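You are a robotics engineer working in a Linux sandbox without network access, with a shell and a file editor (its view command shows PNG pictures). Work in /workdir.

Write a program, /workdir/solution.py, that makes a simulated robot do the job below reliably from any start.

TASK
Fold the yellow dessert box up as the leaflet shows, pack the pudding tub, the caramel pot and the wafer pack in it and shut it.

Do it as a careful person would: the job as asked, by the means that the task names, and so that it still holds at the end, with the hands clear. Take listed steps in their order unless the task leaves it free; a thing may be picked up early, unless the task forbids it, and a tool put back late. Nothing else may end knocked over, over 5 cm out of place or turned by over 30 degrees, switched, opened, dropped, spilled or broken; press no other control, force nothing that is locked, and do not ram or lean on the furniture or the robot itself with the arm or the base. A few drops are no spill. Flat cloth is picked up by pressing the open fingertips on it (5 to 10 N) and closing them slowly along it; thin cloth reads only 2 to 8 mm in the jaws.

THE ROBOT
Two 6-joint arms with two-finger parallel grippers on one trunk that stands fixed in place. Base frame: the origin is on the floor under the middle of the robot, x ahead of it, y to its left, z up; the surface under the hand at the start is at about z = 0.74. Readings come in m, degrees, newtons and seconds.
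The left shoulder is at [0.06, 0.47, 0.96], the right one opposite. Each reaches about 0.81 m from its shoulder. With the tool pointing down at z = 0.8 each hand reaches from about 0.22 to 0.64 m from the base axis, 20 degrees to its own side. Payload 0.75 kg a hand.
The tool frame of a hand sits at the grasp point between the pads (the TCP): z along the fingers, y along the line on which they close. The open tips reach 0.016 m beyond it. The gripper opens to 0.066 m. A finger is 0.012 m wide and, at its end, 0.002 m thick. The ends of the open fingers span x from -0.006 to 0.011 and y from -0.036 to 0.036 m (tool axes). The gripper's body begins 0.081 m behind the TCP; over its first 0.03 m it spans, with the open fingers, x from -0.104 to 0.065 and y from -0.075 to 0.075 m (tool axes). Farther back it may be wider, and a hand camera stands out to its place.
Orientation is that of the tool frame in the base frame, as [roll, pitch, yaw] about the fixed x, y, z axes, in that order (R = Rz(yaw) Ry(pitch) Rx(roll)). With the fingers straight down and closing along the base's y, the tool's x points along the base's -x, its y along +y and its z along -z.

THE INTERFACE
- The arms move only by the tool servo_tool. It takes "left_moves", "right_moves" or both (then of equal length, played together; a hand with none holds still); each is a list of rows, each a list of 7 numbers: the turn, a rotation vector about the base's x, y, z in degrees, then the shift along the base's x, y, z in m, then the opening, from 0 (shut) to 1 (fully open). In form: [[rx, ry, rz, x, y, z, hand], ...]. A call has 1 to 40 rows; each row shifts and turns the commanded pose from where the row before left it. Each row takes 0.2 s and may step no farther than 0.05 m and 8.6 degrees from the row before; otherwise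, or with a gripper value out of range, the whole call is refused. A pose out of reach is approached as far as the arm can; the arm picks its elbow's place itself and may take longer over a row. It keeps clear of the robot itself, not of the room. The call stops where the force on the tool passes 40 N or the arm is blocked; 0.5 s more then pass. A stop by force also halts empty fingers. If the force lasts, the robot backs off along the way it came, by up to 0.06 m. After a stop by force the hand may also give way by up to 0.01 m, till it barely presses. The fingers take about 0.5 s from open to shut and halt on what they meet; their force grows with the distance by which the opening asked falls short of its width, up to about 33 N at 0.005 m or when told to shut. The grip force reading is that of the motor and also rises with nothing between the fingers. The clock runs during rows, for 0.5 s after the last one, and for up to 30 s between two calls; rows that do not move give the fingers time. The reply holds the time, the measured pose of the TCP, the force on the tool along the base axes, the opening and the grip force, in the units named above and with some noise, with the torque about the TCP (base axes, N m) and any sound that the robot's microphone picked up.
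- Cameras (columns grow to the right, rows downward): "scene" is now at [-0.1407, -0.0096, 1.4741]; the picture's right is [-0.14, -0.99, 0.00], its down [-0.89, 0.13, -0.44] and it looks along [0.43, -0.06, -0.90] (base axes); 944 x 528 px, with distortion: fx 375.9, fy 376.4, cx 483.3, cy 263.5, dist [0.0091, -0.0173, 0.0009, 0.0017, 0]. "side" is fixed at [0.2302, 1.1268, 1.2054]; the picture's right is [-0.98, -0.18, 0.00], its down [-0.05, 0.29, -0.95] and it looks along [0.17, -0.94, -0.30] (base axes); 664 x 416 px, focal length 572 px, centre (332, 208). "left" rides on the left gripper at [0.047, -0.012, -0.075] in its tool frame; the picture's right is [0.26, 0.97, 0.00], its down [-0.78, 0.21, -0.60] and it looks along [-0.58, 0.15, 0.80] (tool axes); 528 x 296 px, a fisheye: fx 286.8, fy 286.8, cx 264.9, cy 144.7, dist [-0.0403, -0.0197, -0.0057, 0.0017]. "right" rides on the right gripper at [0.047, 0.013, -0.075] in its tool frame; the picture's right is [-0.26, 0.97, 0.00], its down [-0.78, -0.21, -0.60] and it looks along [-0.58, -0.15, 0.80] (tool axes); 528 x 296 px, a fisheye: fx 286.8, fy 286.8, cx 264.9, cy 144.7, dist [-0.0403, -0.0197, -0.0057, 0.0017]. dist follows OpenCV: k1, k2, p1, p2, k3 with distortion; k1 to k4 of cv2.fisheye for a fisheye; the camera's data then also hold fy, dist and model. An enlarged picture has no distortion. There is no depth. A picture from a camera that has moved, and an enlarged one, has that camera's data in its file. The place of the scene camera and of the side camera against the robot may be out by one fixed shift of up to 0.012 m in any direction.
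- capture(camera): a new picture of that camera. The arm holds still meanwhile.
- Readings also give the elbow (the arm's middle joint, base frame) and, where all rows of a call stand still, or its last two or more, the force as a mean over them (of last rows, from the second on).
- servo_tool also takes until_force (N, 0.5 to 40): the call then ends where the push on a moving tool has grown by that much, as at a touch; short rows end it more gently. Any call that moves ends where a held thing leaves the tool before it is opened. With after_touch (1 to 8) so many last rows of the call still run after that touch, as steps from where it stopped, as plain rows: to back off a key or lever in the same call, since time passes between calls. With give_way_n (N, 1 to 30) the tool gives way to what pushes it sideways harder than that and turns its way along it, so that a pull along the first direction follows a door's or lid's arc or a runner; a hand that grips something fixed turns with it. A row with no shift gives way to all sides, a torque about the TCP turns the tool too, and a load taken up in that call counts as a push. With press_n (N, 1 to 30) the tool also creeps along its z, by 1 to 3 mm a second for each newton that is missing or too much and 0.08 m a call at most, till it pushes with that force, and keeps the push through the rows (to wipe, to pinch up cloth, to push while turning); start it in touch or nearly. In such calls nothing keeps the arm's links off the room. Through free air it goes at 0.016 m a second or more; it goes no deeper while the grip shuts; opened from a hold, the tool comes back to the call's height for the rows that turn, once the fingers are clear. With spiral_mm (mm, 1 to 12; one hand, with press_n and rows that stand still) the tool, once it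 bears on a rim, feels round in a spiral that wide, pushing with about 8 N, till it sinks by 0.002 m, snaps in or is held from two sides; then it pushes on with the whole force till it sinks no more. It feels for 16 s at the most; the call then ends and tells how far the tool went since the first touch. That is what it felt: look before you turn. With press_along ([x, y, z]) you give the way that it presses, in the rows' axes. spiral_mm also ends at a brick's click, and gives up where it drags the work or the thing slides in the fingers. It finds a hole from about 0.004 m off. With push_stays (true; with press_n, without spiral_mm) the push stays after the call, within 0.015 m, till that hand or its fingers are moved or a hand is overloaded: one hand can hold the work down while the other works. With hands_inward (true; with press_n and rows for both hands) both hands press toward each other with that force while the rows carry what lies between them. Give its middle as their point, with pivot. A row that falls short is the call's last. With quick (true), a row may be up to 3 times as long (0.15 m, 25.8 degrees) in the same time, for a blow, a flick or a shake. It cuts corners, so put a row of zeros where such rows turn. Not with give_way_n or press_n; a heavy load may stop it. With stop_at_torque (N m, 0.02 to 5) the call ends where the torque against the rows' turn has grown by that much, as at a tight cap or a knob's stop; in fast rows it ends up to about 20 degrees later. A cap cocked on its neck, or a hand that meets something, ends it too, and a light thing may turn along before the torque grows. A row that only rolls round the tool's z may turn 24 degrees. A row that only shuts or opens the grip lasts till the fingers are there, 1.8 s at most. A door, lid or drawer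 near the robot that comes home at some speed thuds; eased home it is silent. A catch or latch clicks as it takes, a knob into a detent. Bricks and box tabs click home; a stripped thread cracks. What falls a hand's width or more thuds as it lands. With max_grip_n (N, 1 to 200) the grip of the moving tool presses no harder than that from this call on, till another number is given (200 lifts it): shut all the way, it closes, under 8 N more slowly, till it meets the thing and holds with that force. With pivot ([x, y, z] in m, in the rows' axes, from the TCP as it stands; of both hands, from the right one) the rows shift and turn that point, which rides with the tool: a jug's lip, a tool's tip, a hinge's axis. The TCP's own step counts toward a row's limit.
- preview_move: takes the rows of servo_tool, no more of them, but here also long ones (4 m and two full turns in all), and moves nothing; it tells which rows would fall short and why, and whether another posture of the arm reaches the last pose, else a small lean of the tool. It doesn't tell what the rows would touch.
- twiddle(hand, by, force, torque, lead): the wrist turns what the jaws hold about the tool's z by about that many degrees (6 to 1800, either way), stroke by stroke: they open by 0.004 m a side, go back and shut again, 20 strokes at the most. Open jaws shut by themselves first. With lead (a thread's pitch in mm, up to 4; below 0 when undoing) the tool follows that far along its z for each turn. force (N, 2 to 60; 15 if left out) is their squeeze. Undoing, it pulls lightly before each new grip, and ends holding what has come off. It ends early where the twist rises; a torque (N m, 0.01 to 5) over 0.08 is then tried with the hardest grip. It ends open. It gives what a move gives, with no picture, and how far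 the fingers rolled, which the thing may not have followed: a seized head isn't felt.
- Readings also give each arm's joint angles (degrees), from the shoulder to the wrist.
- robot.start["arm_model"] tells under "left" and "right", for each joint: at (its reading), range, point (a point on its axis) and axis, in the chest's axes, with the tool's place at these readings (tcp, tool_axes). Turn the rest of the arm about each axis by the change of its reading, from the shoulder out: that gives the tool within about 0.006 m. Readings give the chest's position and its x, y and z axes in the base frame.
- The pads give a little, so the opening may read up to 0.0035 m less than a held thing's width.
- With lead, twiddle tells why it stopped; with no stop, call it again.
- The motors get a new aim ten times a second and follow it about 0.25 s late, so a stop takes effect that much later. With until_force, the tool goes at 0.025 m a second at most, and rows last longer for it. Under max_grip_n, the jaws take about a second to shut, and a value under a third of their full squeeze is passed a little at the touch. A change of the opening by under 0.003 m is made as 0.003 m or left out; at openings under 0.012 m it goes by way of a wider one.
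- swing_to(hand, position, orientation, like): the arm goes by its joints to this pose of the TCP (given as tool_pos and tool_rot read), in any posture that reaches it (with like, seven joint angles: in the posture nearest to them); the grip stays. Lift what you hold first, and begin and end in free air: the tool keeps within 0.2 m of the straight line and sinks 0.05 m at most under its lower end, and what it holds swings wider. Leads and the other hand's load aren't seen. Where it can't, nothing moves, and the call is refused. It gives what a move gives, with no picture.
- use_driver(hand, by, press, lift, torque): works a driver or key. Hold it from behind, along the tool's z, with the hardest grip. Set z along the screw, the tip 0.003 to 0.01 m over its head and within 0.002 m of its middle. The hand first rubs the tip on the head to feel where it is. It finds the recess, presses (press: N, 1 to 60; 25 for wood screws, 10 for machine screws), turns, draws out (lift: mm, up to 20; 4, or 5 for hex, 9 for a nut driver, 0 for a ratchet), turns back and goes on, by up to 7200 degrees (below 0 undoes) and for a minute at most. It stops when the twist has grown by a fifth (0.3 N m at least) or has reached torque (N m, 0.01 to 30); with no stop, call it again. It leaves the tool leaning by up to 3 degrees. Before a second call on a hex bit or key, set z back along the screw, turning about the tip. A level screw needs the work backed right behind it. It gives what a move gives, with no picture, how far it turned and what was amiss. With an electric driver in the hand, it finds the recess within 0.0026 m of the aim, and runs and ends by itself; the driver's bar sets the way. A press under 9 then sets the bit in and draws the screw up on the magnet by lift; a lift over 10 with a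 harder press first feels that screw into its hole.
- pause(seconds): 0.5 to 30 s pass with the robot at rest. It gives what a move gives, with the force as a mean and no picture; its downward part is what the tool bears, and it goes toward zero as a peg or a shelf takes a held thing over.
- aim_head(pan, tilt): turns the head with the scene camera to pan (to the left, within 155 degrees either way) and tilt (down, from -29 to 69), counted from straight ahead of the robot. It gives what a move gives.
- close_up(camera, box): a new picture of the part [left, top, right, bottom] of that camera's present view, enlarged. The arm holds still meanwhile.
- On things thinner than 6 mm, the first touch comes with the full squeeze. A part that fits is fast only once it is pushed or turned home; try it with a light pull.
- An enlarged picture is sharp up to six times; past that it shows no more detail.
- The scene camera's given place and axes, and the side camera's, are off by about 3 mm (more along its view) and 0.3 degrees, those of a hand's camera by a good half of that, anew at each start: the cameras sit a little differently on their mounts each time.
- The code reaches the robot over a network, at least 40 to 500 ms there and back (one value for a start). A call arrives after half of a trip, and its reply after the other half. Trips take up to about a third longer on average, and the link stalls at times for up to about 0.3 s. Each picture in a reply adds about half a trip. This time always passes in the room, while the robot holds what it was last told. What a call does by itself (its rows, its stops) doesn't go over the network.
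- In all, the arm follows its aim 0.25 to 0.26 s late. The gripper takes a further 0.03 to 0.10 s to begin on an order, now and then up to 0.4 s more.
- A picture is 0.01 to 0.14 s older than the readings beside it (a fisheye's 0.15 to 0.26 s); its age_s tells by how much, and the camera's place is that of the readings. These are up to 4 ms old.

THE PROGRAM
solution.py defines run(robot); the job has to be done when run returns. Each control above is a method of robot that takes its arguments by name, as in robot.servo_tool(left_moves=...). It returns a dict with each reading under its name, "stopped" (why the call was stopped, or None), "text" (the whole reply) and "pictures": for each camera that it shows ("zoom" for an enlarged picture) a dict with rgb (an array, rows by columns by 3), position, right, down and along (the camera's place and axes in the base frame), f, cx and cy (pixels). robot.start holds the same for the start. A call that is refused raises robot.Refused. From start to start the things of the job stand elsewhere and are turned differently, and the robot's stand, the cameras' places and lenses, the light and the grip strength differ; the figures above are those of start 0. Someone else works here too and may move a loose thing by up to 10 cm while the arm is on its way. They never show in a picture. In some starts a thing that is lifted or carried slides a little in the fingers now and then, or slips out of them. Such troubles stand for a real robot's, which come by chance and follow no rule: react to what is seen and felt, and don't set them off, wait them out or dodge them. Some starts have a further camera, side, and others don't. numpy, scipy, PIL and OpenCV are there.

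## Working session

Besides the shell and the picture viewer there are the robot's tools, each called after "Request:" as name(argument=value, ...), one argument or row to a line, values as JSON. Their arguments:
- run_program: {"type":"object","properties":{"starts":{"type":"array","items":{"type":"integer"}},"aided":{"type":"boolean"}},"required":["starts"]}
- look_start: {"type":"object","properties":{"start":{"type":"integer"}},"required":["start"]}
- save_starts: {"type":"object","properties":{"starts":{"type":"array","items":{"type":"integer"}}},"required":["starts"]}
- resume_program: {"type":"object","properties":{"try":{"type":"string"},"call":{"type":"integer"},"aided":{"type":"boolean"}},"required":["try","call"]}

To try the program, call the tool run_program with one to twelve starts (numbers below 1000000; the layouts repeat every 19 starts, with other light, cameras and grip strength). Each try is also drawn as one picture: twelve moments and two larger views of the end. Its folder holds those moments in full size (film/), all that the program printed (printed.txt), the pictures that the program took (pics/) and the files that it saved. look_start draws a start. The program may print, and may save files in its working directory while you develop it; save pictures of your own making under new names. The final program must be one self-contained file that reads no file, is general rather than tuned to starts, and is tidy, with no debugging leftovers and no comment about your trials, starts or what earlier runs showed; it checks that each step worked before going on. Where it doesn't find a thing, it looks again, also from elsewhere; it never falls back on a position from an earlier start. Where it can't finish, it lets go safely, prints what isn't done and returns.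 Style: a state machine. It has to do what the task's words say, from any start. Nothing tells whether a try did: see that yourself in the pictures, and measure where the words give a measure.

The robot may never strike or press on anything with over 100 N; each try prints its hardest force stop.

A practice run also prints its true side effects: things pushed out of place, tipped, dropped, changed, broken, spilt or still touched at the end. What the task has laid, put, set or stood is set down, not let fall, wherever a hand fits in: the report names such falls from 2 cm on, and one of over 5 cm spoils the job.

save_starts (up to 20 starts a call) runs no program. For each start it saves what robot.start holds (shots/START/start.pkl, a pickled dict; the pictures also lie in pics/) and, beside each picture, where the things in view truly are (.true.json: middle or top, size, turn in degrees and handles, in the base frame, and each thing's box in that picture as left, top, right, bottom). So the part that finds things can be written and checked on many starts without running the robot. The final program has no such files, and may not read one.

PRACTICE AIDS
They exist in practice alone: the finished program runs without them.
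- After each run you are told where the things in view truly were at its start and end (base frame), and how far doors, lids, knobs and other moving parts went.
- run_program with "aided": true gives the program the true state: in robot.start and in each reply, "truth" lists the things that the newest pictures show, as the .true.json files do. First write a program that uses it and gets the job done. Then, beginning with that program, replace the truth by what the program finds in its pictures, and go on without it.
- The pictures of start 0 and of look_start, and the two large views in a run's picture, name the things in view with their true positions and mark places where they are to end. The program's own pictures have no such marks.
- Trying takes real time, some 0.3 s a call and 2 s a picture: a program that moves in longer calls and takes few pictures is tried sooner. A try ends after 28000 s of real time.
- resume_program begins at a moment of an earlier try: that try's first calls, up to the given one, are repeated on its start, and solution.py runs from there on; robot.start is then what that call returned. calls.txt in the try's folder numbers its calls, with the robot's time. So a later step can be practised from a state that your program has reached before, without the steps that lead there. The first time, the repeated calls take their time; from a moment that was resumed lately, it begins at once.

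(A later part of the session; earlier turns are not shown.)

```bash
cd /workdir/dev; wc -l core.py model.py vision.py eyes.py act.py carry.py job.py; cat job.py
```

```text
  345 core.py
  137 model.py
  412 vision.py
  126 eyes.py
  395 act.py
  169 carry.py
  337 job.py
 1921 total


# ---- Job ----

class GiveUp(Exception):
    """A step has failed too often."""


SIDES = [('side', NEAR), ('side', FAR)]
FRONT_EARS = [('front ear', FAR), ('front ear', NEAR)]
BACK_EARS = [('back ear', FAR), ('back ear', NEAR)]
WINGS = [('wing', NEAR), ('wing', FAR)]


class Job(Eyes):
    """The state machine. A state judges by the last look whether its step is done, and then returns the next state.
    Otherwise it acts and returns nothing: the hands let go, the robot looks, and the same state judges again."""

    NEED_ROOM = 'overhang', 'bring_front_near', 'fold_front_ears', 'raise_front_wall', 'bring_tray_near'

    def __init__(self, robot):
        super().__init__(robot)
        self.state, self.interrupted = 'survey', None
        self.tries, self.reviewed = collections.Counter(), False

    def work(self):
        try:
            while self.state != 'done':
                self.step()
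            print('The box is folded, packed and shut.')
        except GiveUp as reason:
            print(f'Not done: {self.state.replace("_", " ")} and all that follows ({reason}).')
            with contextlib.suppress(Setback):
                self.withdraw()

    def step(self):
        """Run the present state once. After a setback, or a picture that makes no sense, it is run again on a new look."""
        try:
            if not self.reviewed:
                self.review()
            if self.state in self.NEED_ROOM and self.in_the_way():
                self.state, self.interrupted = 'clear_space', self.state
            self.reviewed = False
            following = getattr(self, self.state)()
            if following:
                self.state, self.reviewed = following, True
        except (Setback, ValueError, IndexError, cv2.error) as setback:
            print(f'{self.state}: {setback}')
            self.attempt('recover', 25)

    def attempt(self, what, limit=4):
        """Count a try at something, and tell how many went before it."""
        self.tries[what] += 1
        if self.tries[what] > limit:
            raise GiveUp(f'{limit} tries to {what} were not enough')
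        return self.tries[what] - 1

    def withdraw(self):
        with contextlib.suppress(Setback):
            let_go(self, self.left, self.right)
        park(self, self.left, self.right)

    def review(self):
        """Take the hands away and see how things stand."""
        self.withdraw()
        if self.board:
            self.look_at_box()
            if self.state in ('survey', 'clear_space', 'pack', *self.NEED_ROOM):
                self.look_at_goods()

    def slack_creases(self, creases, least):
        """Those of the creases that are bent by less than they should be."""
        return [crease for crease in creases if self.box.bends[crease] < least]

    def middle(self, y):
        """The x of the board's middle line at a y."""
        return self.board.foot[0] - np.tan(np.radians(self.board.yaw)) * (y - self.board.foot[1])

    def overhanging(self):
        """The side that can be reached from below when it sticks out over the board's edge."""
        return NEAR if self.middle(-0.075) > 0.426 else FAR

    def is_at(self, goal, dx, dy, turned=5):
        return abs(self.box.x - goal.x) < dx and abs(self.box.y - goal.y) < dy and abs(self.box.yaw - goal.yaw) < turned

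    def station(self, x, y):
        """The box at a working place, but farther off if the board is, and then farther left to stay in the left hand's reach."""
        farther = max(self.middle(y) - 0.465, 0)
        return Box(x + farther, y + 0.9 * farther, 0, self.box.bends)

    def edge_station(self):
        """The blank with one side out over the board's edge."""
        middle = self.middle(-0.075)
        x = np.clip(0.405, middle - 0.058, middle - 0.04) if self.overhanging() == NEAR else np.clip(0.445, middle + 0.042, middle + 0.05)
        return Box(x, -0.075 - 1.2 * max(x - 0.405, 0), self.board.yaw, self.box.bends)

    def back_station(self):
        """The box at the place where the right hand reaches all of its lid."""
        return Box(max(0.41, self.middle(-0.07) - 0.08), -0.067, 1, self.box.bends)

    def room(self):
        """The y up to which the folding takes room."""
        return self.station(0.4, -0.022).y + 0.21

    def in_the_way(self):
        return [name for name, place in self.goods.items() if GOODS[name].surface(place)[:, 1].min() < self.room()]

    def overhangs(self, roughly=False):
        """Whether the blank is at the board's edge; the more tries that has taken, the less exact it has to be."""
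        ease = max(self.tries['slide the blank over the edge'] / 3, 1) + roughly
        far_enough = abs(self.on_board(self.box.at(0, 0))[0]) > (0.031 if roughly else 0.034)
        return far_enough and self.is_at(self.edge_station(), 0.007 * ease, 0.014 * ease, 3 * ease)

    def is_rolled(self):
        return self.box.bends['front'] > 76 and self.box.bends['rim'] + self.box.bends['inner'] > 150

    def is_packed(self, name):
        place = self.goods[name]
        extent = np.abs(self.box.measure(GOODS[name].surface(place))[:, :2]).max(0)
        return not place.lying and (extent < (84, 52)).all() and np.linalg.norm(self.box.measure(place.foot)[:2] - SLOTS[name]) < 12

    def is_tucked(self):
        """Only a flap that is behind the front wall holds the lid this low."""
        return self.box.bends['back'] > 78 and self.box.bends['back'] + self.box.bends['lid'] > 160

    def set_aside(self, names):
        """Set one of these things aside, or else one that stands close to them. If there is no way to, they are looked for anew."""
        distance = {name: np.linalg.norm(place.foot - self.goods[names[0]].foot) for name, place in self.goods.items()}
        close = [name for name in sorted(distance, key=distance.get) if name not in names and distance[name] < 0.12]
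        if not any(Transfer(self, name).set_aside() for name in names + close):
            del self.goods[names[0]]
            raise Setback(f'there is no way to take the {names[0]}')

    def slide_blank(self, goal):
        """Slide the blank by its base, or turn it by its lid if it is mainly askew."""
        if self.is_at(goal, 0.02, 0.025, 90) and abs(self.box.yaw - goal.yaw) > 3:
            drag(self, Box(self.box.x, self.box.y, goal.yaw, self.box.bends), -190)
        else:
            drag(self, goal, -10)

    # The states, in their order.

    def survey(self):
        if self.board:
            return 'clear_space'
        self.attempt('find the box')
        self.search_blank()
        self.calibrate()
        self.look_at_board()

    def clear_space(self):
        """The three things must not stand where the blank is slid and folded."""
        if not self.in_the_way():
            return self.interrupted or 'overhang'
        self.attempt('clear space', 12)
        self.set_aside(sorted(self.in_the_way(), key=lambda name: -self.goods[name].foot[1]))

    def overhang(self):
        """Flat card cannot be taken off the board, so one side is slid out over the board's edge."""
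        if self.overhangs():
            return 'calibrate_again'
        self.attempt('slide the blank over the edge', 9)
        self.slide_blank(self.edge_station())

    def calibrate_again(self):
        """The blank now lies where the hands will work, which is where their errors matter."""
        if self.loose:
            return 'prime_side'
        self.attempt('calibrate', 3)
        self.calibrate()
        self.look_at_board()
        self.loose = list(SIDES)

    def prime_side(self):
        s = -self.overhanging()
        if self.box.bends['side', s] > 5:
            return 'fold_sides'
        if not self.overhangs(roughly=True):
            return 'overhang'
        prime_side(self, s, 38 + 5 * self.attempt('bend a side up'))

    def fold_sides(self):
        self.loose = SIDES + FRONT_EARS + BACK_EARS
        sides = self.slack_creases(SIDES, 66)
        if not sides:
            return 'fold_back_ears'
        s = self.overhanging() if len(sides) > 1 else sides[0][1]
        if s == self.overhanging() and self.box.bends['side', s] < 5 and not self.overhangs(roughly=True):
            return 'overhang'
        more = 3 * self.attempt(f'fold side {s}')
        hold(self, self.left, -20, 40, 28)
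        fold_side(self, s, (10 if s == NEAR else 15) + more)

    def fold_back_ears(self):
        if not (ears := self.slack_creases(BACK_EARS, 64)):
            return 'bring_front_near'
        self.attempt('fold the back ears')
        hold(self, self.left, -20, 40, 28)
        for ear in ears:
            fold_ear(self, self.right, ear, 15, 3)

    def bring_front_near(self):
        goal, ease = self.station(0.4, -0.022), max(self.tries['slide the blank to the left'] / 3, 1)
        if self.is_at(goal, 0.008 * ease, 0.01 * ease, 5 * ease):
            return 'fold_front_ears'
        self.attempt('slide the blank to the left', 6)
        self.slide_blank(goal)

    def fold_front_ears(self):
        if not (ears := self.slack_creases(FRONT_EARS, 64)):
            return 'stand_far_side'
        squeeze = 2 + self.attempt('fold the front ears')
        hold(self, self.right, 0, -38, 26, towards=(0, -1))
        for ear in ears:
            fold_ear(self, self.left, ear, 22 if ear[1] == FAR else 15, squeeze)

    def stand_far_side(self):
        """A side that leans out would let its ear jam the inner wall."""
        if self.box.bends['side', FAR] > 72 or self.tries['stand the far side up']:
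            return 'raise_front_wall'
        self.attempt('stand the far side up')
        hold(self, self.right, 0, -38, 26, towards=(0, -1))
        grip_side(self, self.left, FAR, 25)

    def raise_front_wall(self):
        self.loose = SIDES + FRONT_EARS + BACK_EARS + ['front', 'rim', 'inner']
        if self.box.bends['front'] > 28:
            return 'roll_front_wall'
        self.attempt('raise the front wall')
        raise_front(self)

    def roll_front_wall(self):
        if self.is_rolled():
            return 'seat_tabs'
        self.attempt('roll the inner wall')
        self.heard = ''
        roll_front(self)

    def seat_tabs(self):
        """The rim is pressed level, and once more and harder unless both tabs have been heard to click."""
        if not self.is_rolled():
            return 'roll_front_wall'
        if self.tries['seat the tabs'] >= (1 if self.heard.count('click') > 1 else 2):
            self.box.bends.update({'front': 90, 'rim': 85, 'inner': 95, **dict.fromkeys(SIDES + FRONT_EARS, 90)})
            self.loose = BACK_EARS + ['back', 'lid']
            return 'bring_back_near'
        press_rim(self, 20, 15 + 6 * self.attempt('seat the tabs'))

    def bring_back_near(self):
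        if self.is_at(self.back_station(), 0.012, 0.015, 4):
            return 'fold_wings' if self.box.bends['back'] + max(self.box.bends['lid'], 0) > 18 else 'square_back_ears'
        self.attempt('slide the tray to the right', 12)
        slide_tray(self, self.back_station())

    def square_back_ears(self):
        """An ear that stands out over the back wall would jam it."""
        ears = self.slack_creases(BACK_EARS, 87)
        if not ears or self.tries['square the back ears'] > self.tries['raise the back wall']:
            return 'raise_back_wall'
        self.attempt('square the back ears', 5)
        press_rim(self, 35, 15)
        for ear in ears:
            fold_ear(self, self.right, ear, 15, 4)

    def raise_back_wall(self):
        if self.box.bends['back'] > 18:
            return 'bring_back_near'
        if self.slack_creases(BACK_EARS, 87) and self.tries['square the back ears'] <= self.tries['raise the back wall']:
            return 'square_back_ears'
        self.attempt('raise the back wall')
        raise_back(self)

    def fold_wings(self):
        self.loose = ['back', 'lid', 'flap', *WINGS]
        if not (wings := self.slack_creases(WINGS, 80)):
            return 'fold_flap'
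        if not self.is_at(self.back_station(), 0.015, 0.025):
            return 'bring_back_near'
        s = wings[0][1]
        tried = self.attempt(f'fold wing {s}', 7)
        hold(self, self.left, 0, -12, 22, towards=(0, 1), force=22, gap=0.06)
        if self.box.bends['wing', s] < 40:
            turn_wing(self, s)
        else:
            pinch_wing(self, s, 2 + 3 * min(tried, 3))

    def fold_flap(self):
        if self.box.bends['flap'] > 46:
            return 'bring_tray_near'
        fold_flap(self, 112 + 5 * self.attempt('fold the flap'))

    def bring_tray_near(self):
        goal = self.station(0.39, -0.005)
        if self.is_at(goal, 0.01, 0.01, 6):
            return 'pack'
        self.attempt('slide the tray to the left', 6)
        slide_tray(self, goal)

    def pack(self):
        for name in GOODS:
            if name not in self.goods:
                raise Setback(f'the {name} is nowhere to be seen')
            if not self.is_packed(name):
                self.attempt(f'pack the {name}', 6)
                if not Transfer(self, name).pack():
                    self.set_aside([name])
                return None
        return 'shut_lid'

    def shut_lid(self):
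        self.loose = ['back', 'lid', 'flap']
        if self.is_tucked():
            return 'press_lid_home'
        if not self.is_at(goal := self.station(0.39, -0.005), 0.02, 0.02, 8) and self.box.bends['back'] + self.box.bends['lid'] < 100:
            self.attempt('slide the tray back')
            return slide_tray(self, goal)
        self.attempt('shut the lid')
        press_rim(self, 35, 10)
        raise_lid(self)
        self.move(self.left, dict(force=0 * Z, rows=2), dict(p=self.left.p + 0.04 * Y + 0.025 * Z))
        park(self, self.left)
        self.look_at_box()
        if self.box.bends['back'] < 80 or (self.pose(self.right)[0] - self.right.p)[2] > 0.012:
            raise Setback('the fingers did not get astride of the lid')
        tuck_flap(self)
        press_lid(self, 15)

    def press_lid_home(self):
        if not self.is_tucked():
            return 'shut_lid'
        if lid_is_flush(self.close_up(self.box.corners()), self.box):
            return 'done'
        press_lid(self, min(15 + 3 * self.attempt('press the lid home', 8), 24))


def run(robot):
    Job(robot).work()
```

```bash
cd /workdir/dev; cat eyes.py carry.py
```

```text
# ---- Looking ----

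class Eyes(Rig):
    """The robot with what it knows of the things in front of it."""

    def __init__(self, robot):
        super().__init__(robot)
        self.calibration, self.scene = Calibration(), None
        self.box, self.board, self.table_end, self.goods = None, None, None, {}
        self.loose = []  # the creases that may have moved since the last look

    def picture(self, camera):
        return View(self.call('capture', camera=camera)['pictures'][camera])

    def hand_picture(self, arm):
        view = self.picture(arm.name)
        view.joints = self.joints(arm) - arm.offset
        return view.moved(*arm.camera(view.joints, arm.errors))

    def close_up(self, points, corrected=True):
        """An enlarged picture from the scene camera that shows all these points."""
        error = self.calibration.errors('scene')
        pixels = self.scene.nudged(error).project(points)
        part = np.r_[np.maximum(pixels.min(0) - 8, 0), np.minimum(pixels.max(0) + 8, self.scene.size)]
        view = View(self.call('close_up', camera='scene', box=part.tolist())['pictures']['zoom'])
        return view.nudged(error) if corrected else view

    def search_blank(self):
        """Turn the head until it shows the flat blank."""
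        for pan, tilt in (0, 54), (-25, 50), (25, 50), (0, 40):
            self.call('aim_head', pan=pan, tilt=tilt)
            self.scene = self.picture('scene')
            self.box = find_blank(self.scene)
            if self.box:
                return
        raise Setback('the flat box is nowhere to be seen')

    def calibrate(self):
        """Let all three cameras look at the flat blank, and learn from it where they and the hands truly are."""
        shots = [(None, self.close_up(self.box.corners(), corrected=False))]
        for arm in self.left, self.right:
            for pose in viewpoints(arm, self.box, View(self.robot.start['pictures'][arm.name])):
                self.go(arm, pose, wait=6)
                shots.append((arm, self.hand_picture(arm)))
            park(self, arm)
        self.box = self.calibration.refine(self.box, shots)
        for arm in self.left, self.right:
            arm.correct(self.calibration.errors(arm.name))

    def look_at_board(self):
        """Find the board, and how far beyond its left end the table goes."""
        self.scene = self.picture('scene')
        view = self.scene.nudged(self.calibration.errors('scene'))
        xs, ys = self.box.x + np.arange(-0.12, 0.12, 0.008), self.box.y + np.arange(-0.3, 0.2, 0.008)
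        board = find_solid(view, BOARD, xs, ys, np.arange(-8, 9, 2), level(TABLE_TOP))
        if board.score < 0.5:
            raise Setback('the board is not to be seen')
        self.board, beyond, R = board, BOARD_HALF[1] + np.arange(0.045, 0.3, 0.004), turn(Z, board.yaw)
        points = level_grid(np.arange(-0.15, 0.15, 0.005), beyond, 0) @ R.T + board.foot
        edge = np.percentile(edge_strength(view, edge_field(view, 1.5), points, R[:, 0]), 40, axis=0)
        self.table_end = beyond[np.argmax(edge > min(0.3, 0.8 * edge.max()))]

    def on_board(self, xy):
        """A place along the board's own axes."""
        return (xy[..., :2] - self.board.foot[:2]) @ turn(Z, self.board.yaw)[:2, :2]

    def floor(self, xy, margin=0):
        """The height of what lies under a place, with the board taken larger by a margin."""
        return np.where((np.abs(self.on_board(xy)) < BOARD_HALF + margin).all(-1), BOARD_TOP, TABLE_TOP)

    def look_at_box(self):
        """Measure where the box is and how far its loose creases are bent."""
        for margin in 0.01, 0.04, 0.1:
            corners = self.box.corners()
            view = self.close_up(np.vstack([corners + margin * d for d in (X, -X, Y, -Y)]))
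            self.box, misfit = fit_box(view, self.box, self.loose)
            if misfit[0] < 0.03 and view.sees(view.project(self.box.corners())).all():
                return
        if misfit[0] > 0.07:
            raise Setback('the box does not look as it should')

    def find(self, view, name, xs, ys, floor, lying=False):
        solid = GOODS[name]
        yaws = np.arange(0, 360, 30) if lying else [0] if solid.round else np.arange(0, 180, 15)
        return find_solid(view, solid, xs, ys, yaws, floor, lying)

    def find_again(self, view, name, reach=0.016, needed=0.6):
        """A thing near the place where it was seen last, or None."""
        last, span = self.goods[name], np.arange(-reach, reach + 0.001, 0.004)
        place = self.find(view, name, last.foot[0] + span, last.foot[1] + span, level(last.foot[2]), last.lying)
        return place if place.score > min(needed, 0.85 * last.score) else None

    def find_anywhere(self, view, name, xs, ys):
        """A thing in the tray, whose walls hide some of it, or around it, standing or lying; or None."""
        def floor(xy):
            height = self.floor(xy, 0.002)
            return np.where(height == self.floor(xy, GOODS[name].width / 2 - 0.006), height, np.nan)

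        areas, found = [(xs, ys, floor, 0.6, 0)], [(0, None)]
        if self.box.bends['rim'] > 45:
            inside = self.box.x + np.arange(-0.072, 0.073, 0.004), self.box.y + np.arange(-0.048, 0.045, 0.004)
            areas.append((*inside, level(BOARD_TOP + 0.003), 0.42, 0.1))
        for *area, needed, hidden in areas:
            place = self.find(view, name, *area)
            if GOODS[name].round and place.score < 0.68:
                place = max(place, self.find(view, name, *area, lying=True), key=lambda p: p.score - 0.08 * p.lying)
            if place.score > needed:
                found.append((place.score + hidden, place))
        return max(found, key=lambda f: f[0])[1]

    def look_at_goods(self):
        """Find the three things, with the left hand's camera if the scene camera doesn't show one."""
        x, y, _ = self.board.foot
        xs, ys = np.arange(x - 0.22, x + 0.22, 0.004), np.arange(self.box.y - 0.07, y + self.table_end, 0.004)
        view = self.close_up(np.vstack([level_grid(xs[[0, -1]], ys[[0, -1]], z).reshape(-1, 3) for z in (TABLE_TOP, BOARD_TOP + 0.04)]))
        found = {name: name in self.goods and self.find_again(view, name) or self.find_anywhere(view, name, xs, ys) for name in GOODS}
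        for y in np.linspace(max(ys[0], 0), ys[-1], 3):
            if all(found.values()):
                break
            self.go(self.left, dict(p=np.array([0.38, y + 0.08, 0.98]), R=leaning(-X, Y, 15)), wait=6)
            view = self.hand_picture(self.left)
            found = {name: place or self.find_anywhere(view, name, xs, ys) for name, place in found.items()}
        park(self, self.left)
        self.goods = {name: place for name, place in found.items() if place}


# ---- Carrying ----

SLOTS = {'wafer pack': (47, -8), 'caramel pot': (-1, -22), 'pudding tub': (-51, -2)}  # u and v in the tray


def hand_points(gap):
    """Points on the fingers and on the body of a hand, in its tool frame."""
    fingers = [(0.0025 + x * min(0.0055 + 0.34 * d, 0.027), s * (gap / 2 + y * min(0.002 + 0.37 * d, 0.021)), 0.016 - d)
               for d in np.arange(0, 0.09, 0.006) for x in (-1, -0.5, 0, 0.5, 1) for y in (0, 1) for s in (-1, 1)]
    blocks = (((-0.03, 0.035), (-0.075, 0.075), (-0.102, -0.081)), ((-0.104, -0.03), (-0.024, 0.024), (-0.15, -0.095)),
              ((0.035, 0.065), (-0.03, 0.03), (-0.1, -0.066)))
    body = [p for block in blocks for p in itertools.product(*(np.linspace(a, b, int((b - a) / 0.012) + 2) for a, b in block))]
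    return np.array(fingers + body)


class Transfer:
    """Moving one of the three things with the left hand."""

    def __init__(self, rig, name):
        self.rig, self.arm, self.name = rig, rig.left, name
        self.solid, self.place = GOODS[name], rig.goods[name]
        others = [GOODS[other].surface(place) for other, place in rig.goods.items() if other != name]
        self.obstacles = np.vstack([rig.box.surface(), *others])
        self.tree = cKDTree(self.obstacles)
        stance, self.lift = self.solid.stance(self.place.lying)
        self.righting = turn(Z, self.place.yaw) @ stance.T @ turn(Z, -self.place.yaw)
        self.hands = {gap: hand_points(gap) for gap in (min(self.solid.width + more, FULL_GAP) for more in (0.026, 0.014))}
        self.grip_point = tip() - 0.006 * Z * self.place.lying
        self.grip_height = self.solid.height / 2 if self.place.lying else 0.009

    def taking(self, R, foot=None, **more):
        foot = self.place.foot if foot is None else foot
        return at(foot + (self.lift if self.place.lying else self.grip_height) * Z, R, self.grip_point, **more)

    def putting(self, R, foot, **more):
        return at(foot + self.grip_height * Z, R, self.grip_point, **more)

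    def clearance(self, pose, gap):
        """How far, up to 0.012 m, the hand keeps from the box and the other things; 0 if it meets the board or the robot."""
        points = self.hands[gap] @ pose['R'].T + pose['p']
        ground = np.where(points[:, 0] < 0.205, 0.845, self.rig.floor(points, 0.006))
        return min(self.tree.query(points[points[:, 2] > ground + 0.012], distance_upper_bound=0.012)[0].min(), 0.012,
                   0.012 * ((points[:, 2] - ground).min() > 0.002))

    def joints(self, pose, near=None):
        """The joint angles for a pose if it is well within reach, else None."""
        chain = self.arm.chain
        if chain.slack(pose['p'], pose['R']) < 0.008:
            return None
        q, miss = chain.posture(pose['p'], pose['R']) if near is None else chain.solve(pose['p'], pose['R'], near, 100)
        return q if miss < 1e-4 and abs(q[5]) < 2.9 and abs(q[3]) < 1.6 and 0.35 < q[4] < 2.1 else None

    def grasps(self, choices):
        """Of the choices (cost, tool axes, anything), those that the hand has room and reach for, the best first."""
        choices = [(cost + 600 * max(0.04 - self.arm.chain.slack(**self.taking(R)), 0), R, more) for cost, R, more in choices]
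        rated = [(cost + 4000 * (0.012 - room) + 500 * (FULL_GAP - gap), R, gap, more) for cost, R, more in choices for gap in self.hands
                 if (room := self.clearance(self.taking(R), gap)) > 0.004]
        for _, R, gap, more in sorted(rated, key=lambda r: r[0]):
            if (q := self.joints(self.taking(R))) is not None:
                yield R, gap, q, more

    def spots(self):
        """Free places on the board or the table beyond the room that the folding takes, the nearest first."""
        rig, radius = self.rig, self.solid.radius
        spots = level_grid(np.arange(0.29, 0.56, 0.01), np.arange(rig.room() + radius + 0.012, 0.42, 0.01), 0).reshape(-1, 3)
        spots[:, 2], local = rig.floor(spots), rig.on_board(spots)
        outside = (np.abs(local) - BOARD_HALF).max(1)
        firm = (outside < -radius - 0.005) | ((local[:, 1] > BOARD_HALF[1] + 0.055) & (np.abs(local[:, 0]) < BOARD_HALF[0] - 0.02))
        free = cKDTree(self.obstacles[:, :2]).query(spots[:, :2])[0]
        brink = rig.table_end - local[:, 1]
        cost = np.linalg.norm(spots - self.place.foot, axis=1) + 0.03 * (outside > 0)
        cost += 3 * np.maximum(radius + 0.04 - free, 0) + 10 * np.maximum(radius + 0.02 - brink, 0)
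        good = firm & (brink > 0.033) & (free > radius + 0.02)
        return spots[good][cost[good].argsort()]

    def set_aside(self):
        """Stand the thing on a free spot; False if there is no way to."""
        yaw, choices = self.place.yaw, []
        for closing in range(0, 360, 15) if self.solid.round and not self.place.lying else (yaw + 90, yaw - 90):
            for lean in (45, 38, 52) if self.place.lying else (0, 12, -12, 24, -24, 34, -34, 45, -45):
                towards = turn(Z, yaw if self.place.lying else closing + 90) @ X
                choices.append((abs(lean - 45 * self.place.lying), leaning(turn(Z, closing) @ X, towards, lean), None))
        spots = self.spots()
        for R, gap, q, _ in itertools.islice(self.grasps(choices), 6):
            for spot, swivel in itertools.product(np.vstack([spots[:5], spots[5:150:5]]), (0, -30, 30, -60, 60, -90, 90)):
                end = self.putting(turn(Z, swivel) @ self.righting @ R, spot)
                if self.clearance(end, min(self.hands)) > 0.01 and self.joints(end, q) is not None:
                    self.move(R, gap, spot, end['R'])
                    return True
        return False

    def pack(self):
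        """Stand the thing in its place in the tray; False if there is no way to."""
        if self.place.lying:
            return False
        box, choices = self.rig.box, []
        foot = box.at(*SLOTS[self.name], 3)
        for flip in 1, -1:
            R = leaning(box.along(0, flip), box.along(-1, 0), 8) if self.solid.round else leaning(box.along(-flip, 0), box.along(0, 1), 10)
            if self.joints(self.putting(R, foot)) is not None:
                swivels = range(-90, 91, 15) if self.solid.round else [(self.place.yaw - box.yaw) % 180 + k for k in (-270, -90, 90)]
                choices += [(abs(swivel) / 10 + 3 * (flip < 0), turn(Z, swivel) @ R, R) for swivel in swivels if abs(swivel) < 150]
        for R, gap, q, R_end in self.grasps(choices):
            if self.joints(self.putting(R_end, foot), q) is not None:
                self.move(R, gap, foot, R_end)
                return True
        return False

    def move(self, R, gap, foot, R_end):
        """Take the thing and stand it at a place, or put it back if the way there is barred."""
        self.take(R, gap)
        origin, R = self.place.foot, self.arm.R
        try:
            self.carry(origin, foot, R_end)
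        except Setback:
            if self.holds():
                self.carry(self.arm.p + self.arm.R @ self.grip_point - self.grip_height * Z, origin, R)
            raise
        finally:
            self.release()
        self.rig.goods[self.name] = self.place._replace(foot=foot, lying=False, yaw=self.place.yaw + np.degrees(log_rot(R_end @ R.T)[2]))

    def holds(self):
        return self.solid.width - 0.013 < self.rig.gap(self.arm) < self.solid.width + 0.004

    def take(self, R, gap):
        """Look once more from just above the thing, and take it by its sides."""
        rig, arm = self.rig, self.arm
        over = self.height_near(self.place.foot, self.place.foot[2] + self.lift + self.solid.radius) - self.place.foot[2] + 0.015
        rig.go(arm, self.taking(R, self.place.foot + over * Z + 0.012 * R[:, 0], gap=FULL_GAP), height=0.12, wait=4)
        seen = rig.find_again(rig.hand_picture(arm), self.name, 0.012, 0.42)
        if not seen or np.linalg.norm(seen.foot - self.place.foot) > 0.012:
            del rig.goods[self.name]
            raise Setback(f'the {self.name} is no longer where it was')
        if not self.solid.round:
            R = turn(Z, (seen.yaw - self.place.yaw + 90) % 180 - 90) @ R
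        self.place = seen
        rig.move(arm, self.taking(R, seen.foot + (over - 0.012) * Z, gap=gap))
        rig.settle(arm)
        rig.move(arm, self.taking(R), step=0.012)
        rig.settle(arm, within=0.0015)
        rig.move(arm, dict(gap=0, rows=1), wait=4, max_grip_n=5)
        arm.load = self.name

    def height_near(self, point, least):
        """The top of what stands round a place."""
        near = np.linalg.norm((self.obstacles - point)[:, :2], axis=1) < self.solid.radius + 0.035
        return self.obstacles[near, 2].max(initial=least)

    def carry(self, start, end, R_end):
        """Carry the thing as low as what stands along the way allows, and set it down."""
        rig, arm, R = self.rig, self.arm, self.arm.R
        if not self.holds():
            raise Setback(f'the fingers missed the {self.name}')
        shares, swivel = np.linspace(0, 1, int(np.linalg.norm(end - start) / 0.02) + 2), log_rot(R_end @ R.T)
        feet = start + shares[:, None] * (end - start)
        heights = [self.height_near(foot, rig.floor(foot, 0.06)) + 0.012 + 0.02 * self.place.lying for foot in feet]
        feet[:, 2] = [max(heights[max(i - 1, 0):i + 2]) for i in range(len(feet))]
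        rig.move(arm, *[self.putting(exp_rot(swivel * t) @ R, foot) for t, foot in zip(shares, feet)], step=0.022)
        rig.settle(arm)
        rig.move(arm, self.putting(R_end, end - 0.001 * Z), step=0.01, wait=1)
        rig.settle(arm, within=0.002, tries=2)

    def release(self):
        arm = self.arm
        arm.load = None
        self.rig.move(arm, dict(gap=self.solid.width + 0.009, rows=1), dict(rows=4), dict(p=arm.p - 0.03 * arm.R[:, 2], step=0.012))
```

```bash
cd /workdir/dev; cat act.py
```

```text
# ---- Folding ----

def park(rig, *arms):
    """Take hands that touch nothing out of the way and out of the picture."""
    height = rig.box.corners()[:, 2].max() - BOARD_TOP + 0.05 if rig.box else 0.15
    ways = {}
    for arm in arms:
        if not arm.parked:
            arm.trim = np.zeros(6)
            rest = dict(p=np.array([0.32, 0.45 * arm.side, 0.95]), R=leaning(-arm.side * X))
            ways[arm] = rig.travel(arm, rest, max(height, 0.1))
    if ways:
        rig.together(ways, quick=True, max_grip_n=200)
    for arm in ways:
        if arm.adrift:
            rig.regain(arm)
        arm.parked = True


def let_go(rig, *arms):
    """Ease off, open what is shut, and draw back along the fingers."""
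    ways = {arm: [dict(force=0 * Z, rows=2), dict(gap=max(arm.gap, 0.03), rows=1 if arm.gap > 0.03 else 4),
                  dict(p=arm.p - 0.045 * arm.R[:, 2])] for arm in arms if not arm.parked}
    if ways:
        rig.together(ways)


def reaching(arm, place, leant):
    """Tool axes with as little more lean as it takes to reach a place."""
    for more in range(0, 16, 2):
        if arm.chain.slack(**at(place, leant(more))) > 0.02:
            break
    return leant(more)


def hold(rig, arm, u, v, lean, towards=None, closing=None, force=20, gap=0.0, height=3):
    """Press on the box from above with both fingertips."""
    box = rig.box
    place = box.at(u, v, height)
    towards = box.along(*towards) if towards else unit((arm.chain.points[0] - place) * [1, 1, 0])
    R = reaching(arm, place, lambda more: leaning(box.along(*(closing or (-arm.side, 0))), towards, lean + more))
    rig.go(arm, at(place + 0.015 * Z, R, gap=gap))
    rig.settle(arm, within=0.003)
    rig.move(arm, at(place, R, step=0.008), dict(force=-force * Z))


def drag(rig, goal, v):
    """Slide the box over the board under the two right fingertips."""
    arm = rig.right
    hold(rig, arm, 0, v, 15, towards=(0, -1), force=6, gap=0.06)
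    T = turn(Z, goal.yaw - rig.box.yaw)
    p = goal.at(0, 0) + T @ (arm.p - rig.box.at(0, 0))
    rig.move(arm, dict(force=2 * unit(p - arm.p) - 6 * Z), dict(p=p, R=T @ arm.R, step=0.011), wait=2)
    rig.box = goal


class Hook:
    """The outer finger of an open hand, as a hook under a cut edge that turns about a crease."""

    def __init__(self, rig, arm, crease, edge, tilt=12, lean=10):
        self.rig, self.arm, self.edge = rig, arm, edge
        point, axis = rig.box.on('base', *PANELS[crease][1]), unit(rig.box.along(*HINGES[crease][1]))
        self.pivot = point + axis * ((edge - point) @ axis)
        spoke = edge - self.pivot
        self.out, self.length = unit(spoke * [1, 1, 0]), np.linalg.norm(spoke)
        self.start = np.degrees(np.arcsin(spoke[2] / self.length))
        across = axis * np.sign(axis @ (arm.chain.points[0] - edge))
        tilt = min(tilt, np.interp(edge[0], [0.24, 0.26, 0.28, 0.3], [5, 12, 17, 35]))  # the robot's own deck is close
        R = reaching(arm, edge - 0.025 * self.out,
                     lambda more: turn(np.cross(Z, self.out), tilt - more / 3) @ leaning(np.cross(Z, across), across, lean + more))
        roll = max(abs(arm.chain.posture(self.pivot + self.length * unit(self.out + k * Z), R)[0][5]) for k in (0, 1, 2, 9))
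        self.R = R @ turn(Z, 180) if roll > np.radians(170) else R
        self.corner = tip(np.sign(self.R[:, 1] @ self.out)) - 0.004 * np.sign(self.R[2, 0]) * min(lean / 10, 1) * X
        self.depth, self.push, self.arc = 0, 0, []

    def at(self, point, share=1, **more):
        """The waypoint with a point on the pad, a share of the hook's depth up from the tip."""
        return at(point, self.R, self.corner - share * self.depth * Z, **more)

    def catch(self, push, lowest, depth=0.012):
        """Come down outside the edge and bear on it, no lower than lowest over the board or than the other finger allows."""
        lowest = max(lowest, 0.001 - FULL_GAP * abs(self.R[2, 1]))
        self.depth, self.push = min(depth, self.edge[2] - BOARD_TOP - lowest), push
        self.rig.go(self.arm, self.at(self.edge + 0.012 * (self.out - self.R[:, 2]), 0, gap=FULL_GAP))
        self.rig.settle(self.arm, within=0.0015)
        self.rig.move(self.arm, self.at(self.edge + 0.01 * self.out, step=0.008, force=-2 * Z),
                      self.at(self.edge, force=-Z - push * self.out, rows=3), dict(rows=1))

    def swing(self, top, pace, moment=0.1, press=0):
        """Take the edge up to an angle; toward the upright the finger goes over to the outer face."""
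        for angle in np.linspace(self.start, top, int((top - self.start) / pace) + 2)[1:]:
            c, s, over = np.cos(np.radians(angle)), np.sin(np.radians(angle)), np.interp(angle, [60, 90], [0, 1])
            radial, normal, r = c * self.out + s * Z, c * Z - s * self.out, self.length - 0.012 * over
            force = moment / r * min((angle - self.start) / 15, 1) * normal - np.interp(angle, [30, 60], [self.push, 0]) * radial
            self.arc.append(self.at(self.pivot + r * radial - 0.0015 * over * normal, 1 - over, force=force, rows=1))
        self.rig.move(self.arm, *self.arc, *[dict(force=press * normal)] * (press > 0), wait=2)
        if press:
            self.rig.move(self.arm, dict(force=normal), *self.arc[-2:-7:-1])

    def leave(self, rise):
        """Let the edge go, outward and upward."""
        p = self.arm.p
        self.rig.move(self.arm, dict(p=p + 0.012 * self.out + rise * Z, force=0 * Z, rows=3), dict(p=p + 0.03 * self.out + 0.045 * Z))


def prime_side(rig, s, top):
    """Pin one side down and lift the whole blank by the opposite, overhanging one: the pinned side keeps a slant."""
    if s == FAR:
        hold(rig, rig.right, 118, -133, 0, closing=(0, 1), gap=0.064)
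        hook = Hook(rig, rig.left, ('side', s), rig.box.on(('side', -s), -139.7, 30), lean=12)
    else:
        hold(rig, rig.left, -118, 45, 10, towards=(0, 1), closing=(0, 1), gap=0.064)
        hook = Hook(rig, rig.right, ('side', s), rig.box.on(('side', -s), 139.7, -45), lean=25)
    hook.catch(1.7, -0.012)
    hook.swing(top, 4, moment=0.25)
    rig.move(hook.arm, *hook.arc[-2::-1], hook.at(hook.edge, force=0 * Z))
    hook.leave(0)
    rig.box.bends['side', s] = 9


def fold_side(rig, s, press):
    """Fold a side far over, so that it springs back to about upright."""
    edge = rig.box.on(('side', s), s * 139.7, -38)
    hook = Hook(rig, rig.right, ('side', s), edge, lean=10 if s == NEAR else 20)
    hook.catch(1.7, 0 if rig.floor(edge, 0.002) == BOARD_TOP else -0.008)
    hook.swing(150, 8, press=press)
    hook.leave(0.03)
    rig.box.bends['side', s] = 80


def fold_ear(rig, arm, ear, lean, squeeze):
    """Sweep an ear round with the outer finger, held low, and squeeze it toward its side."""
    box, s, out = rig.box, ear[1], PANELS[ear][2][1]
    R = leaning(box.along(-out, 0), box.along(0, out), lean)
    outer = np.sign(R[:, 1] @ box.along(s, 0))

    def finger(u, v, gap, fu=0, fv=0, height=10, **more):
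        return at(box.at(s * u, out * v, height), R, tip(outer, gap / 1000), gap=gap / 1000, force=box.along(s * fu, out * fv), **more)

    v = 104 if out > 0 else 101
    way = [(138, v, 66), (94, v, 50, -1), (76, v - 3, 44, -1.2)] if box.bends[ear] < 55 else [(62, 104, 44)]
    rig.go(arm, finger(*way[0], height=60))
    rig.settle(arm, within=0.003)
    rig.move(arm, *[finger(*point) for point in way], finger(62, 90, 44, -0.8, -0.8), finger(54, 70, 44, 0, -1), step=0.01)
    way = (55, 48, 36, 0.5, -1), (60, 40, 27, 0.8, -0.8), (66, 34, 18, 1, -0.7), (73, 31, 10, 1.5, -0.5)
    rig.move(arm, *[finger(*point) for point in way[:squeeze]], step=0.008, wait=2)
    rig.move(arm, finger(54, 40, 10, height=25, rows=3), finger(52, 50, 10, height=80, rows=3))
    box.bends[ear] = 68 + 5 * squeeze


def grip_side(rig, arm, s, lean=23):
    """Take a side by its faces, which stands it upright."""
    box, v = rig.box, 22 * arm.side
    R = leaning(box.along(-arm.side, 0), box.along(0, arm.side), lean)
    rig.go(arm, at(box.at(s * 97, v + 3 * arm.side, 65), R, gap=0.05))
    rig.move(arm, at(box.at(s * 95, v, 20), R, step=0.015), at(box.at(s * 91.5, v, 20), R, gap=0, rows=4), wait=2)
    box.bends['side', s] = 90


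def raise_front(rig):
    """Tilt the blank by its near side, hook the front edge, and swing the front wall up."""
    box, holder = rig.box, rig.right
    grip_side(rig, holder, NEAR)
    held = holder.p
    rig.move(holder, dict(p=held + box.along(0.003, 0, 0.04), step=0.008, force=box.along(0, 0.7)))
    hook = Hook(rig, rig.left, 'front', box.on('inner', 0, 168) + 0.0192 * Z, tilt=20, lean=0)
    hook.catch(1.9, 0.002)
    rig.move(holder, dict(p=held, step=0.008, force=box.along(0, 1.5)), dict(force=box.along(0, 1, -15)))
    hook.swing(100, 6)
    hook.leave(0.03)
    box.bends['front'] = 50


def roll_front(rig):
    """Stand the front wall up, roll the inner wall over the ears and pinch it against them."""
    box, arm = rig.box, rig.left
    grip_side(rig, rig.right, NEAR)
    rig.move(rig.right, dict(force=box.along(0, 1, -15)))

    def finger(v, height, gap, fv=0, fz=0, lean=0, up=0, side=-1, **more):
        R = leaning(box.along(0, 1), box.along(0, 1), lean)
        local = tip(side, gap / 1000) - np.array([0, 0.4 * up + 2 * (up > 0), up]) / 1000
        return at(box.at(28, v, height), R, local, gap=gap / 1000, force=box.along(0, fv, fz), **more)

    angles = np.radians([20, 35, 50, 65, 80, 95])
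    over = [finger(62 - 40 * s + 3 * c, 50 + 40 * c + 3 * s, gap, -2.3 * c * c, -2.8 * s, 14, rows=2)
            for c, s, gap in zip(np.cos(angles), np.sin(angles), (66, 66, 66, 62, 56, 51))]
    if box.bends['rim'] + box.bends['inner'] < 65:
        _, v, height = box.measure(box.on('inner', 0, 168))
        rig.go(arm, finger(v + 15, height, 0, lean=28, up=12), height=0.13)
        way = []
        for angle in np.linspace(np.degrees(np.arctan2(height, v - 66.6)), 90, 9):
            c, s, push = np.cos(np.radians(angle)), np.sin(np.radians(angle)), np.interp(angle, [30, 70], [1.5, 0])
            way.append(finger(66.6 + 101 * c + 1.5 * s, 101 * s, np.interp(angle, [45, 90], [0, 60]),
                              -push * c - 0.5 * s, 0.5 * c - push * s, np.interp(angle, [50, 90], [28, 12]), 12, rows=1 if way else 3))
        rig.move(arm, *way)
        rig.move(arm, *over[:3])
        rig.move(arm, *over[3:])
    else:
        rig.go(arm, finger(122, 60, 66, lean=42, side=1), height=0.13)
        way = (112, 26, 66, 0), (92, 28, 66, -1.5), (78, 36, 66, -2.8), (68, 39, 66, -3.2)
        rig.move(arm, *[finger(*point, lean=42, side=1) for point in way], step=0.008, wait=3)
        rig.move(arm, finger(68, 39, 52, -3.2, lean=30, side=1, rows=4), finger(68, 38, 45, -3, lean=16, side=1, rows=5), wait=1)
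    rig.move(arm, finger(25, 36, 46, 0, -2.5, 13, rows=2), finger(31, 24, 39, 0, -2, 10, rows=2), finger(39, 19, 29, 0, -1, 6, rows=2),
             finger(39, 3.5, 30, 0, -8, rows=5), wait=2)
    rig.move(arm, finger(39, 5, 30, rows=2), finger(54, 5, 14, rows=4), dict(rows=2), dict(finger(58.5, 8, 9, rows=2), gap=0))
    rig.move(arm, dict(rows=2), wait=5)
    box.bends.update({'front': 90, 'rim': 80, 'inner': 100, **{(part, s): 90 for part in ('side', 'front ear') for s in (NEAR, FAR)}})
    if 0.006 < rig.gap(arm) < 0.013:
        rig.move(arm, dict(rows=2), max_grip_n=6)
        seat_pinched_wall(rig)
    rig.move(arm, finger(38, 16, 60, rows=5), finger(38, 30, 60))


def seat_pinched_wall(rig):
    """While the left hand pinches the front wall, press its rim down with the right hand till the tabs click."""
    box, arm = rig.box, rig.right
    let_go(rig, arm)
    R = leaning(box.along(1, 0.8), box.along(-1, -0.9), 33)
    rig.move(arm, at(box.at(-104, 10, 80), R, gap=0), at(box.at(-88, 62, 70), R), at(box.at(-72, 62, 64), R), step=0.015)
    rig.settle(arm, within=0.0015)
    rig.move(arm, at(box.at(-72, 62, 52), R, step=0.008))
    for force in 14, 20, 26:
        if rig.heard.count('click') < 2:
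            rig.move(arm, dict(force=-force * Z), wait=2)
    rig.move(arm, dict(force=0 * Z, rows=3), at(box.at(-80, 55, 80), R))


def press_rim(rig, lean, force):
    """Press on the top of the front wall with both fingertips of the left hand."""
    box, arm = rig.box, rig.left
    R = leaning(box.along(-1, 0), box.along(0, 1), lean)
    corner = tip() - 0.004 * np.sign(R[2, 0]) * X
    rig.go(arm, at(box.at(0, 62, 70), R, corner, gap=0.06))
    rig.settle(arm, within=0.0015)
    rig.move(arm, at(box.at(0, 62, 51), R, corner, step=0.008), dict(force=-force * Z), wait=2)


def on_front_wall(box, u=-15, height=22, **more):
    """The waypoint with the fingers on both faces of the front wall."""
    return at(box.at(u, 63.3, height), leaning(box.along(0, 1), box.along(-1, 0), 20), **more)


def grip_front_wall(rig):
    rig.go(rig.left, on_front_wall(rig.box, -28, 65, gap=0.04))
    rig.move(rig.left, on_front_wall(rig.box, step=0.015), dict(gap=0, rows=3), wait=3)
    if not 0.005 < rig.gap(rig.left) < 0.016:
        raise Setback('the fingers missed the front wall')


def slide_tray(rig, goal):
    """Slide the box over the board by its front wall."""
    grip_front_wall(rig)
    rig.move(rig.left, on_front_wall(goal, step=0.011), wait=2)
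    rig.settle(rig.left, within=0.004, tries=1)
    rig.box = goal


def raise_back(rig):
    """Tip the tray by its front wall, hook the end of the flap, and swing the back wall up."""
    box, holder, grip = rig.box, rig.left, on_front_wall(rig.box)
    grip_front_wall(rig)
    edge, T = box.at(0, 68, 0), turn(box.along(-1, 0), 10)
    rig.move(holder, dict(p=edge + T @ (grip['p'] - edge), R=T @ grip['R'], rows=4))
    hook = Hook(rig, rig.right, 'back', box.on('flap', 15, -272) + 0.041 * Z, tilt=35, lean=0)
    hook.catch(0.8, 0.002, depth=0.024)
    rig.move(holder, dict(grip, rows=4), dict(force=-12 * Z))
    hook.swing(96, 4)
    rig.move(hook.arm, *[dict(point, force=point['force'] / 2) for point in hook.arc[:int(0.46 * len(hook.arc)):-1]])
    hook.leave(0.03)
    box.bends.update(back=33, lid=5)


def wing_jaws(box, s, roll, out, v, gap, flip=1, slant=0, **more):
    """The waypoint with the fingers along a wing's crease, rolled round it and so far out from it."""
    c, n = np.cos(np.radians(roll)), np.sin(np.radians(roll))
    R = frame(box.along(s * c * slant, 1, n * slant, 'lid'), flip * box.along(-s * n, 0, c, 'lid'))
    return at(box.on('lid', s * (87.1 + out * c), v, out * n), R, gap=gap / 1000, **more)


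def turn_wing(rig, s):
    """Turn a wing up by its faces; the lid is bent forward meanwhile, so that it stays steep."""
    box, arm, start = rig.box, rig.right, rig.box.bends['wing', s]
    rig.go(arm, wing_jaws(box, s, start, 24, -250, 60), height=0.2)
    rig.move(arm, dict(rows=2), wing_jaws(box, s, start, 23, -200, 60, step=0.015), dict(gap=0, rows=3), wait=2)
    shapes = [box.bent({'lid': lid}) for lid in np.linspace(box.bends['lid'], 44, 18)]
    rig.move(arm, *[wing_jaws(shape, s, roll, 23, -200, 0, rows=1) for shape, roll in zip(shapes, np.linspace(start, 112, 18))], wait=2)
    rig.move(arm, wing_jaws(shapes[-1], s, 95, 28, -200, 50, rows=4), wing_jaws(shapes[-1], s, 95, 40, -290, 50))
    box.bends.update({('wing', s): 55, 'lid': 20})


def pinch_wing(rig, s, ahead):
    """Take wing and lid from outside and pinch the fold flat. The lid is pushed some degrees ahead, so that it lies on its finger."""
    box, arm = rig.box, rig.right

    def jaws(roll, *place, pushed=0, **more):
        return wing_jaws(box.bent({'back': box.bends['back'] + pushed}), s, roll, *place, -s, 0.34 * (180 - roll) / 60, **more)

    rig.go(arm, jaws(120, -18, -305, 66), height=0.2)
    rig.move(arm, dict(rows=2), jaws(120, -18, -260, 66), dict(rows=2), jaws(120, -14, -190, 66), step=0.012, wait=1)
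    way = [jaws(180 - half, 33 * np.cos(np.radians(half)) - 12 + half / 9, -190, 66 * np.sin(np.radians(half)), pushed=ahead, rows=2)
           for half in np.linspace(60, 0, 11)]
    rig.move(arm, jaws(120, 6, -190, 66, pushed=ahead, rows=4), *way[:5], wait=1)
    rig.move(arm, *way[5:], wait=3)
    rig.move(arm, jaws(160, 18, -190, 28, pushed=ahead / 2, rows=3), jaws(135, 5, -190, 66, rows=4), jaws(135, -5, -300, 66), step=0.02)
    box.bends['wing', s] = 92


def fold_flap(rig, top):
    """Take the flap by its faces and bend it beyond square. The tray is free to slide and to rock meanwhile."""
    box, arm, start = rig.box, rig.right, rig.box.bends['flap']
    heel, rock = box.at(0, -66.6), max(box.bends['back'] + box.bends['lid'] - 40, 0)

    def jaws(flap, v, gap, **more):
        shape, T = box.bent({'flap': flap}), turn(box.along(1, 0), np.interp(flap, [60, top], [0, rock]))
        R = T @ frame(shape.along(0, 1, 0, 'flap'), shape.along(0, 0, 1, 'flap'))
        return at(heel + T @ (shape.on('flap', 0, v) - heel), R, gap=gap / 1000, **more)

    rig.go(arm, jaws(start, -300, 60), height=0.2)
    rig.move(arm, jaws(start, -250, 60, step=0.015), dict(gap=0, rows=3), wait=2)
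    rig.move(arm, *[jaws(flap, -250, 0, rows=1) for flap in np.linspace(start, top, 28)[1:]], wait=2)
    rig.move(arm, *[jaws(flap, -250, 0, rows=1) for flap in np.linspace(top, 62, 13)[1:]], wait=2)
    rig.move(arm, dict(gap=0.05, rows=4), jaws(62, -300, 50), step=0.015)
    box.bends['flap'] = 60


def straddle(box, lid, fv=0, fz=0, **more):
    """The waypoint with one fingertip behind the back wall and the other on the lid."""
    shape = box.bent({'back': 90, 'lid': lid})
    heel, crease, up = box.at(0, -68.3, 28), shape.on('lid', 0, -114.7, -1.5), shape.along(0, -1, 0, 'lid')
    k = (crease - heel) @ up
    toe = crease + up * (np.sqrt(k * k + FULL_GAP ** 2 - (crease - heel) @ (crease - heel)) - k)
    return at(heel, frame(np.cross(toe - heel, box.along(1, 0)), toe - heel), tip(-1), gap=FULL_GAP, force=box.along(0, fv, fz), **more)


def raise_lid(rig):
    """Push the lid up and half over, and end astride of its crease."""
    box, arm = rig.box, rig.right

    def finger(back, lid, v, w, lean, push=0, shift=(0, 0, 0), **more):
        shape = box.bent({'back': back, 'lid': lid})
        R, force = leaning(box.along(0, 1), box.along(0, -1), lean), push * shape.along(0, 0, 1, 'lid')
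        return at(shape.on('lid', 0, v, w) + box.along(*shift) / 1000, R, tip(1), gap=FULL_GAP, force=force, **more)

    back, lid = box.bends['back'], box.bends['lid']
    more = np.clip(lid - 18, 0, 30)
    rig.go(arm, finger(back, lid, -238, 0, 35, shift=(0, -55, 70)), height=0.18)
    way = [finger(back, lid, -238, 0, 35, shift=(0, -35, 10)), finger(back, lid, -238, 0, 35, shift=(0, -16, -12))]
    for t in np.linspace(0, 1, 9):
        shape = back + t * (90 - back), lid + t * (28 + more - lid)
        way.append(finger(*shape, -224 + 30 * t * t, -3 - 8 * max(np.cos(np.radians(sum(shape))), 0), 35 - 0.7 * more * t, t))
    rig.move(arm, *way, step=0.012)
    rig.move(arm, finger(90, 28 + more, -165, -3, 34 - 0.5 * more, 1), finger(90, 28 + more, -146, -3, 36, 1), step=0.008, wait=2)
    behind = straddle(box, 36 + 0.7 * more, 1, -0.6)
    rig.move(arm, dict(behind, p=behind['p'] + box.along(0, -0.008, -0.004)), straddle(box, 48 + more / 3, 1.3, -1.4), step=0.005, wait=2)
    box.bends.update(back=90, lid=45 + more / 2)


def tuck_flap(rig):
    """Bend the flap under with both left fingertips, lower it behind the front wall and press the lid on."""
    box, arm, holder = rig.box, rig.left, rig.right
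    start, flap = box.bends['lid'], box.bends['flap']

    def fingers(lid, flap, w=-1.5, push=0, **more):
        shape = box.bent({'lid': lid, 'flap': flap})
        place = shape.on('flap', 0, -264, w)
        force = push * unit(shape.on('lid', 0, -114.7) - place) - 0.15 * push * Z
        return at(place, leaning(box.along(-1, 0), box.along(0, 1), 32), tip() - 0.005 * X, gap=0.05, force=force, **more)

    rig.go(arm, fingers(start, flap, -25))
    rig.settle(arm, within=0.0015)
    rig.move(arm, fingers(start, flap, step=0.008), wait=1)
    for lid, flap, push in (52, flap + 8, 1.5), (56, flap + 22, 2.5), (59, 98, 3), (63, 113, 3.3), (70, 113, 3.3), (75.5, 111, 3.2):
        lid = max(lid, min(start, 60))
        rig.together({arm: [fingers(lid, flap, push=push, rows=4)], holder: [straddle(box, lid - 3, 0.95 * push, rows=4)]}, wait=1)
        rig.settle(arm, holder, within=0.002, tries=2)
    rig.move(holder, straddle(box, 76, 4, -4, rows=3))
    arm.trim, holder.trim = np.zeros(6), np.zeros(6)
    away = dict(p=arm.p + box.along(0, 0.025, 0.004), force=0 * Z, rows=5)
    rig.together({arm: [away], holder: [straddle(box, 78, 0.5, -5, rows=5)]}, wait=1)
    rig.move(holder, straddle(box, 88, 0, -7, rows=5), wait=2)
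    rig.move(arm, dict(p=arm.p + 0.03 * Z))
    box.bends.update(lid=90, flap=90)


def press_lid(rig, force):
    """Press the front of the lid home while the right hand leaves, and let go slowly, or it may spring up again."""
    arm = rig.left
    hold(rig, arm, 0, 42, 25, towards=(0, 1), force=force, gap=0.05, height=49)
    let_go(rig, rig.right)
    park(rig, rig.right)
    rig.move(arm, dict(force=0 * Z, rows=6), dict(rows=4), dict(p=arm.p + 0.012 * Z, rows=18))
    rig.box.bends.update(back=88, lid=93, flap=86)
```

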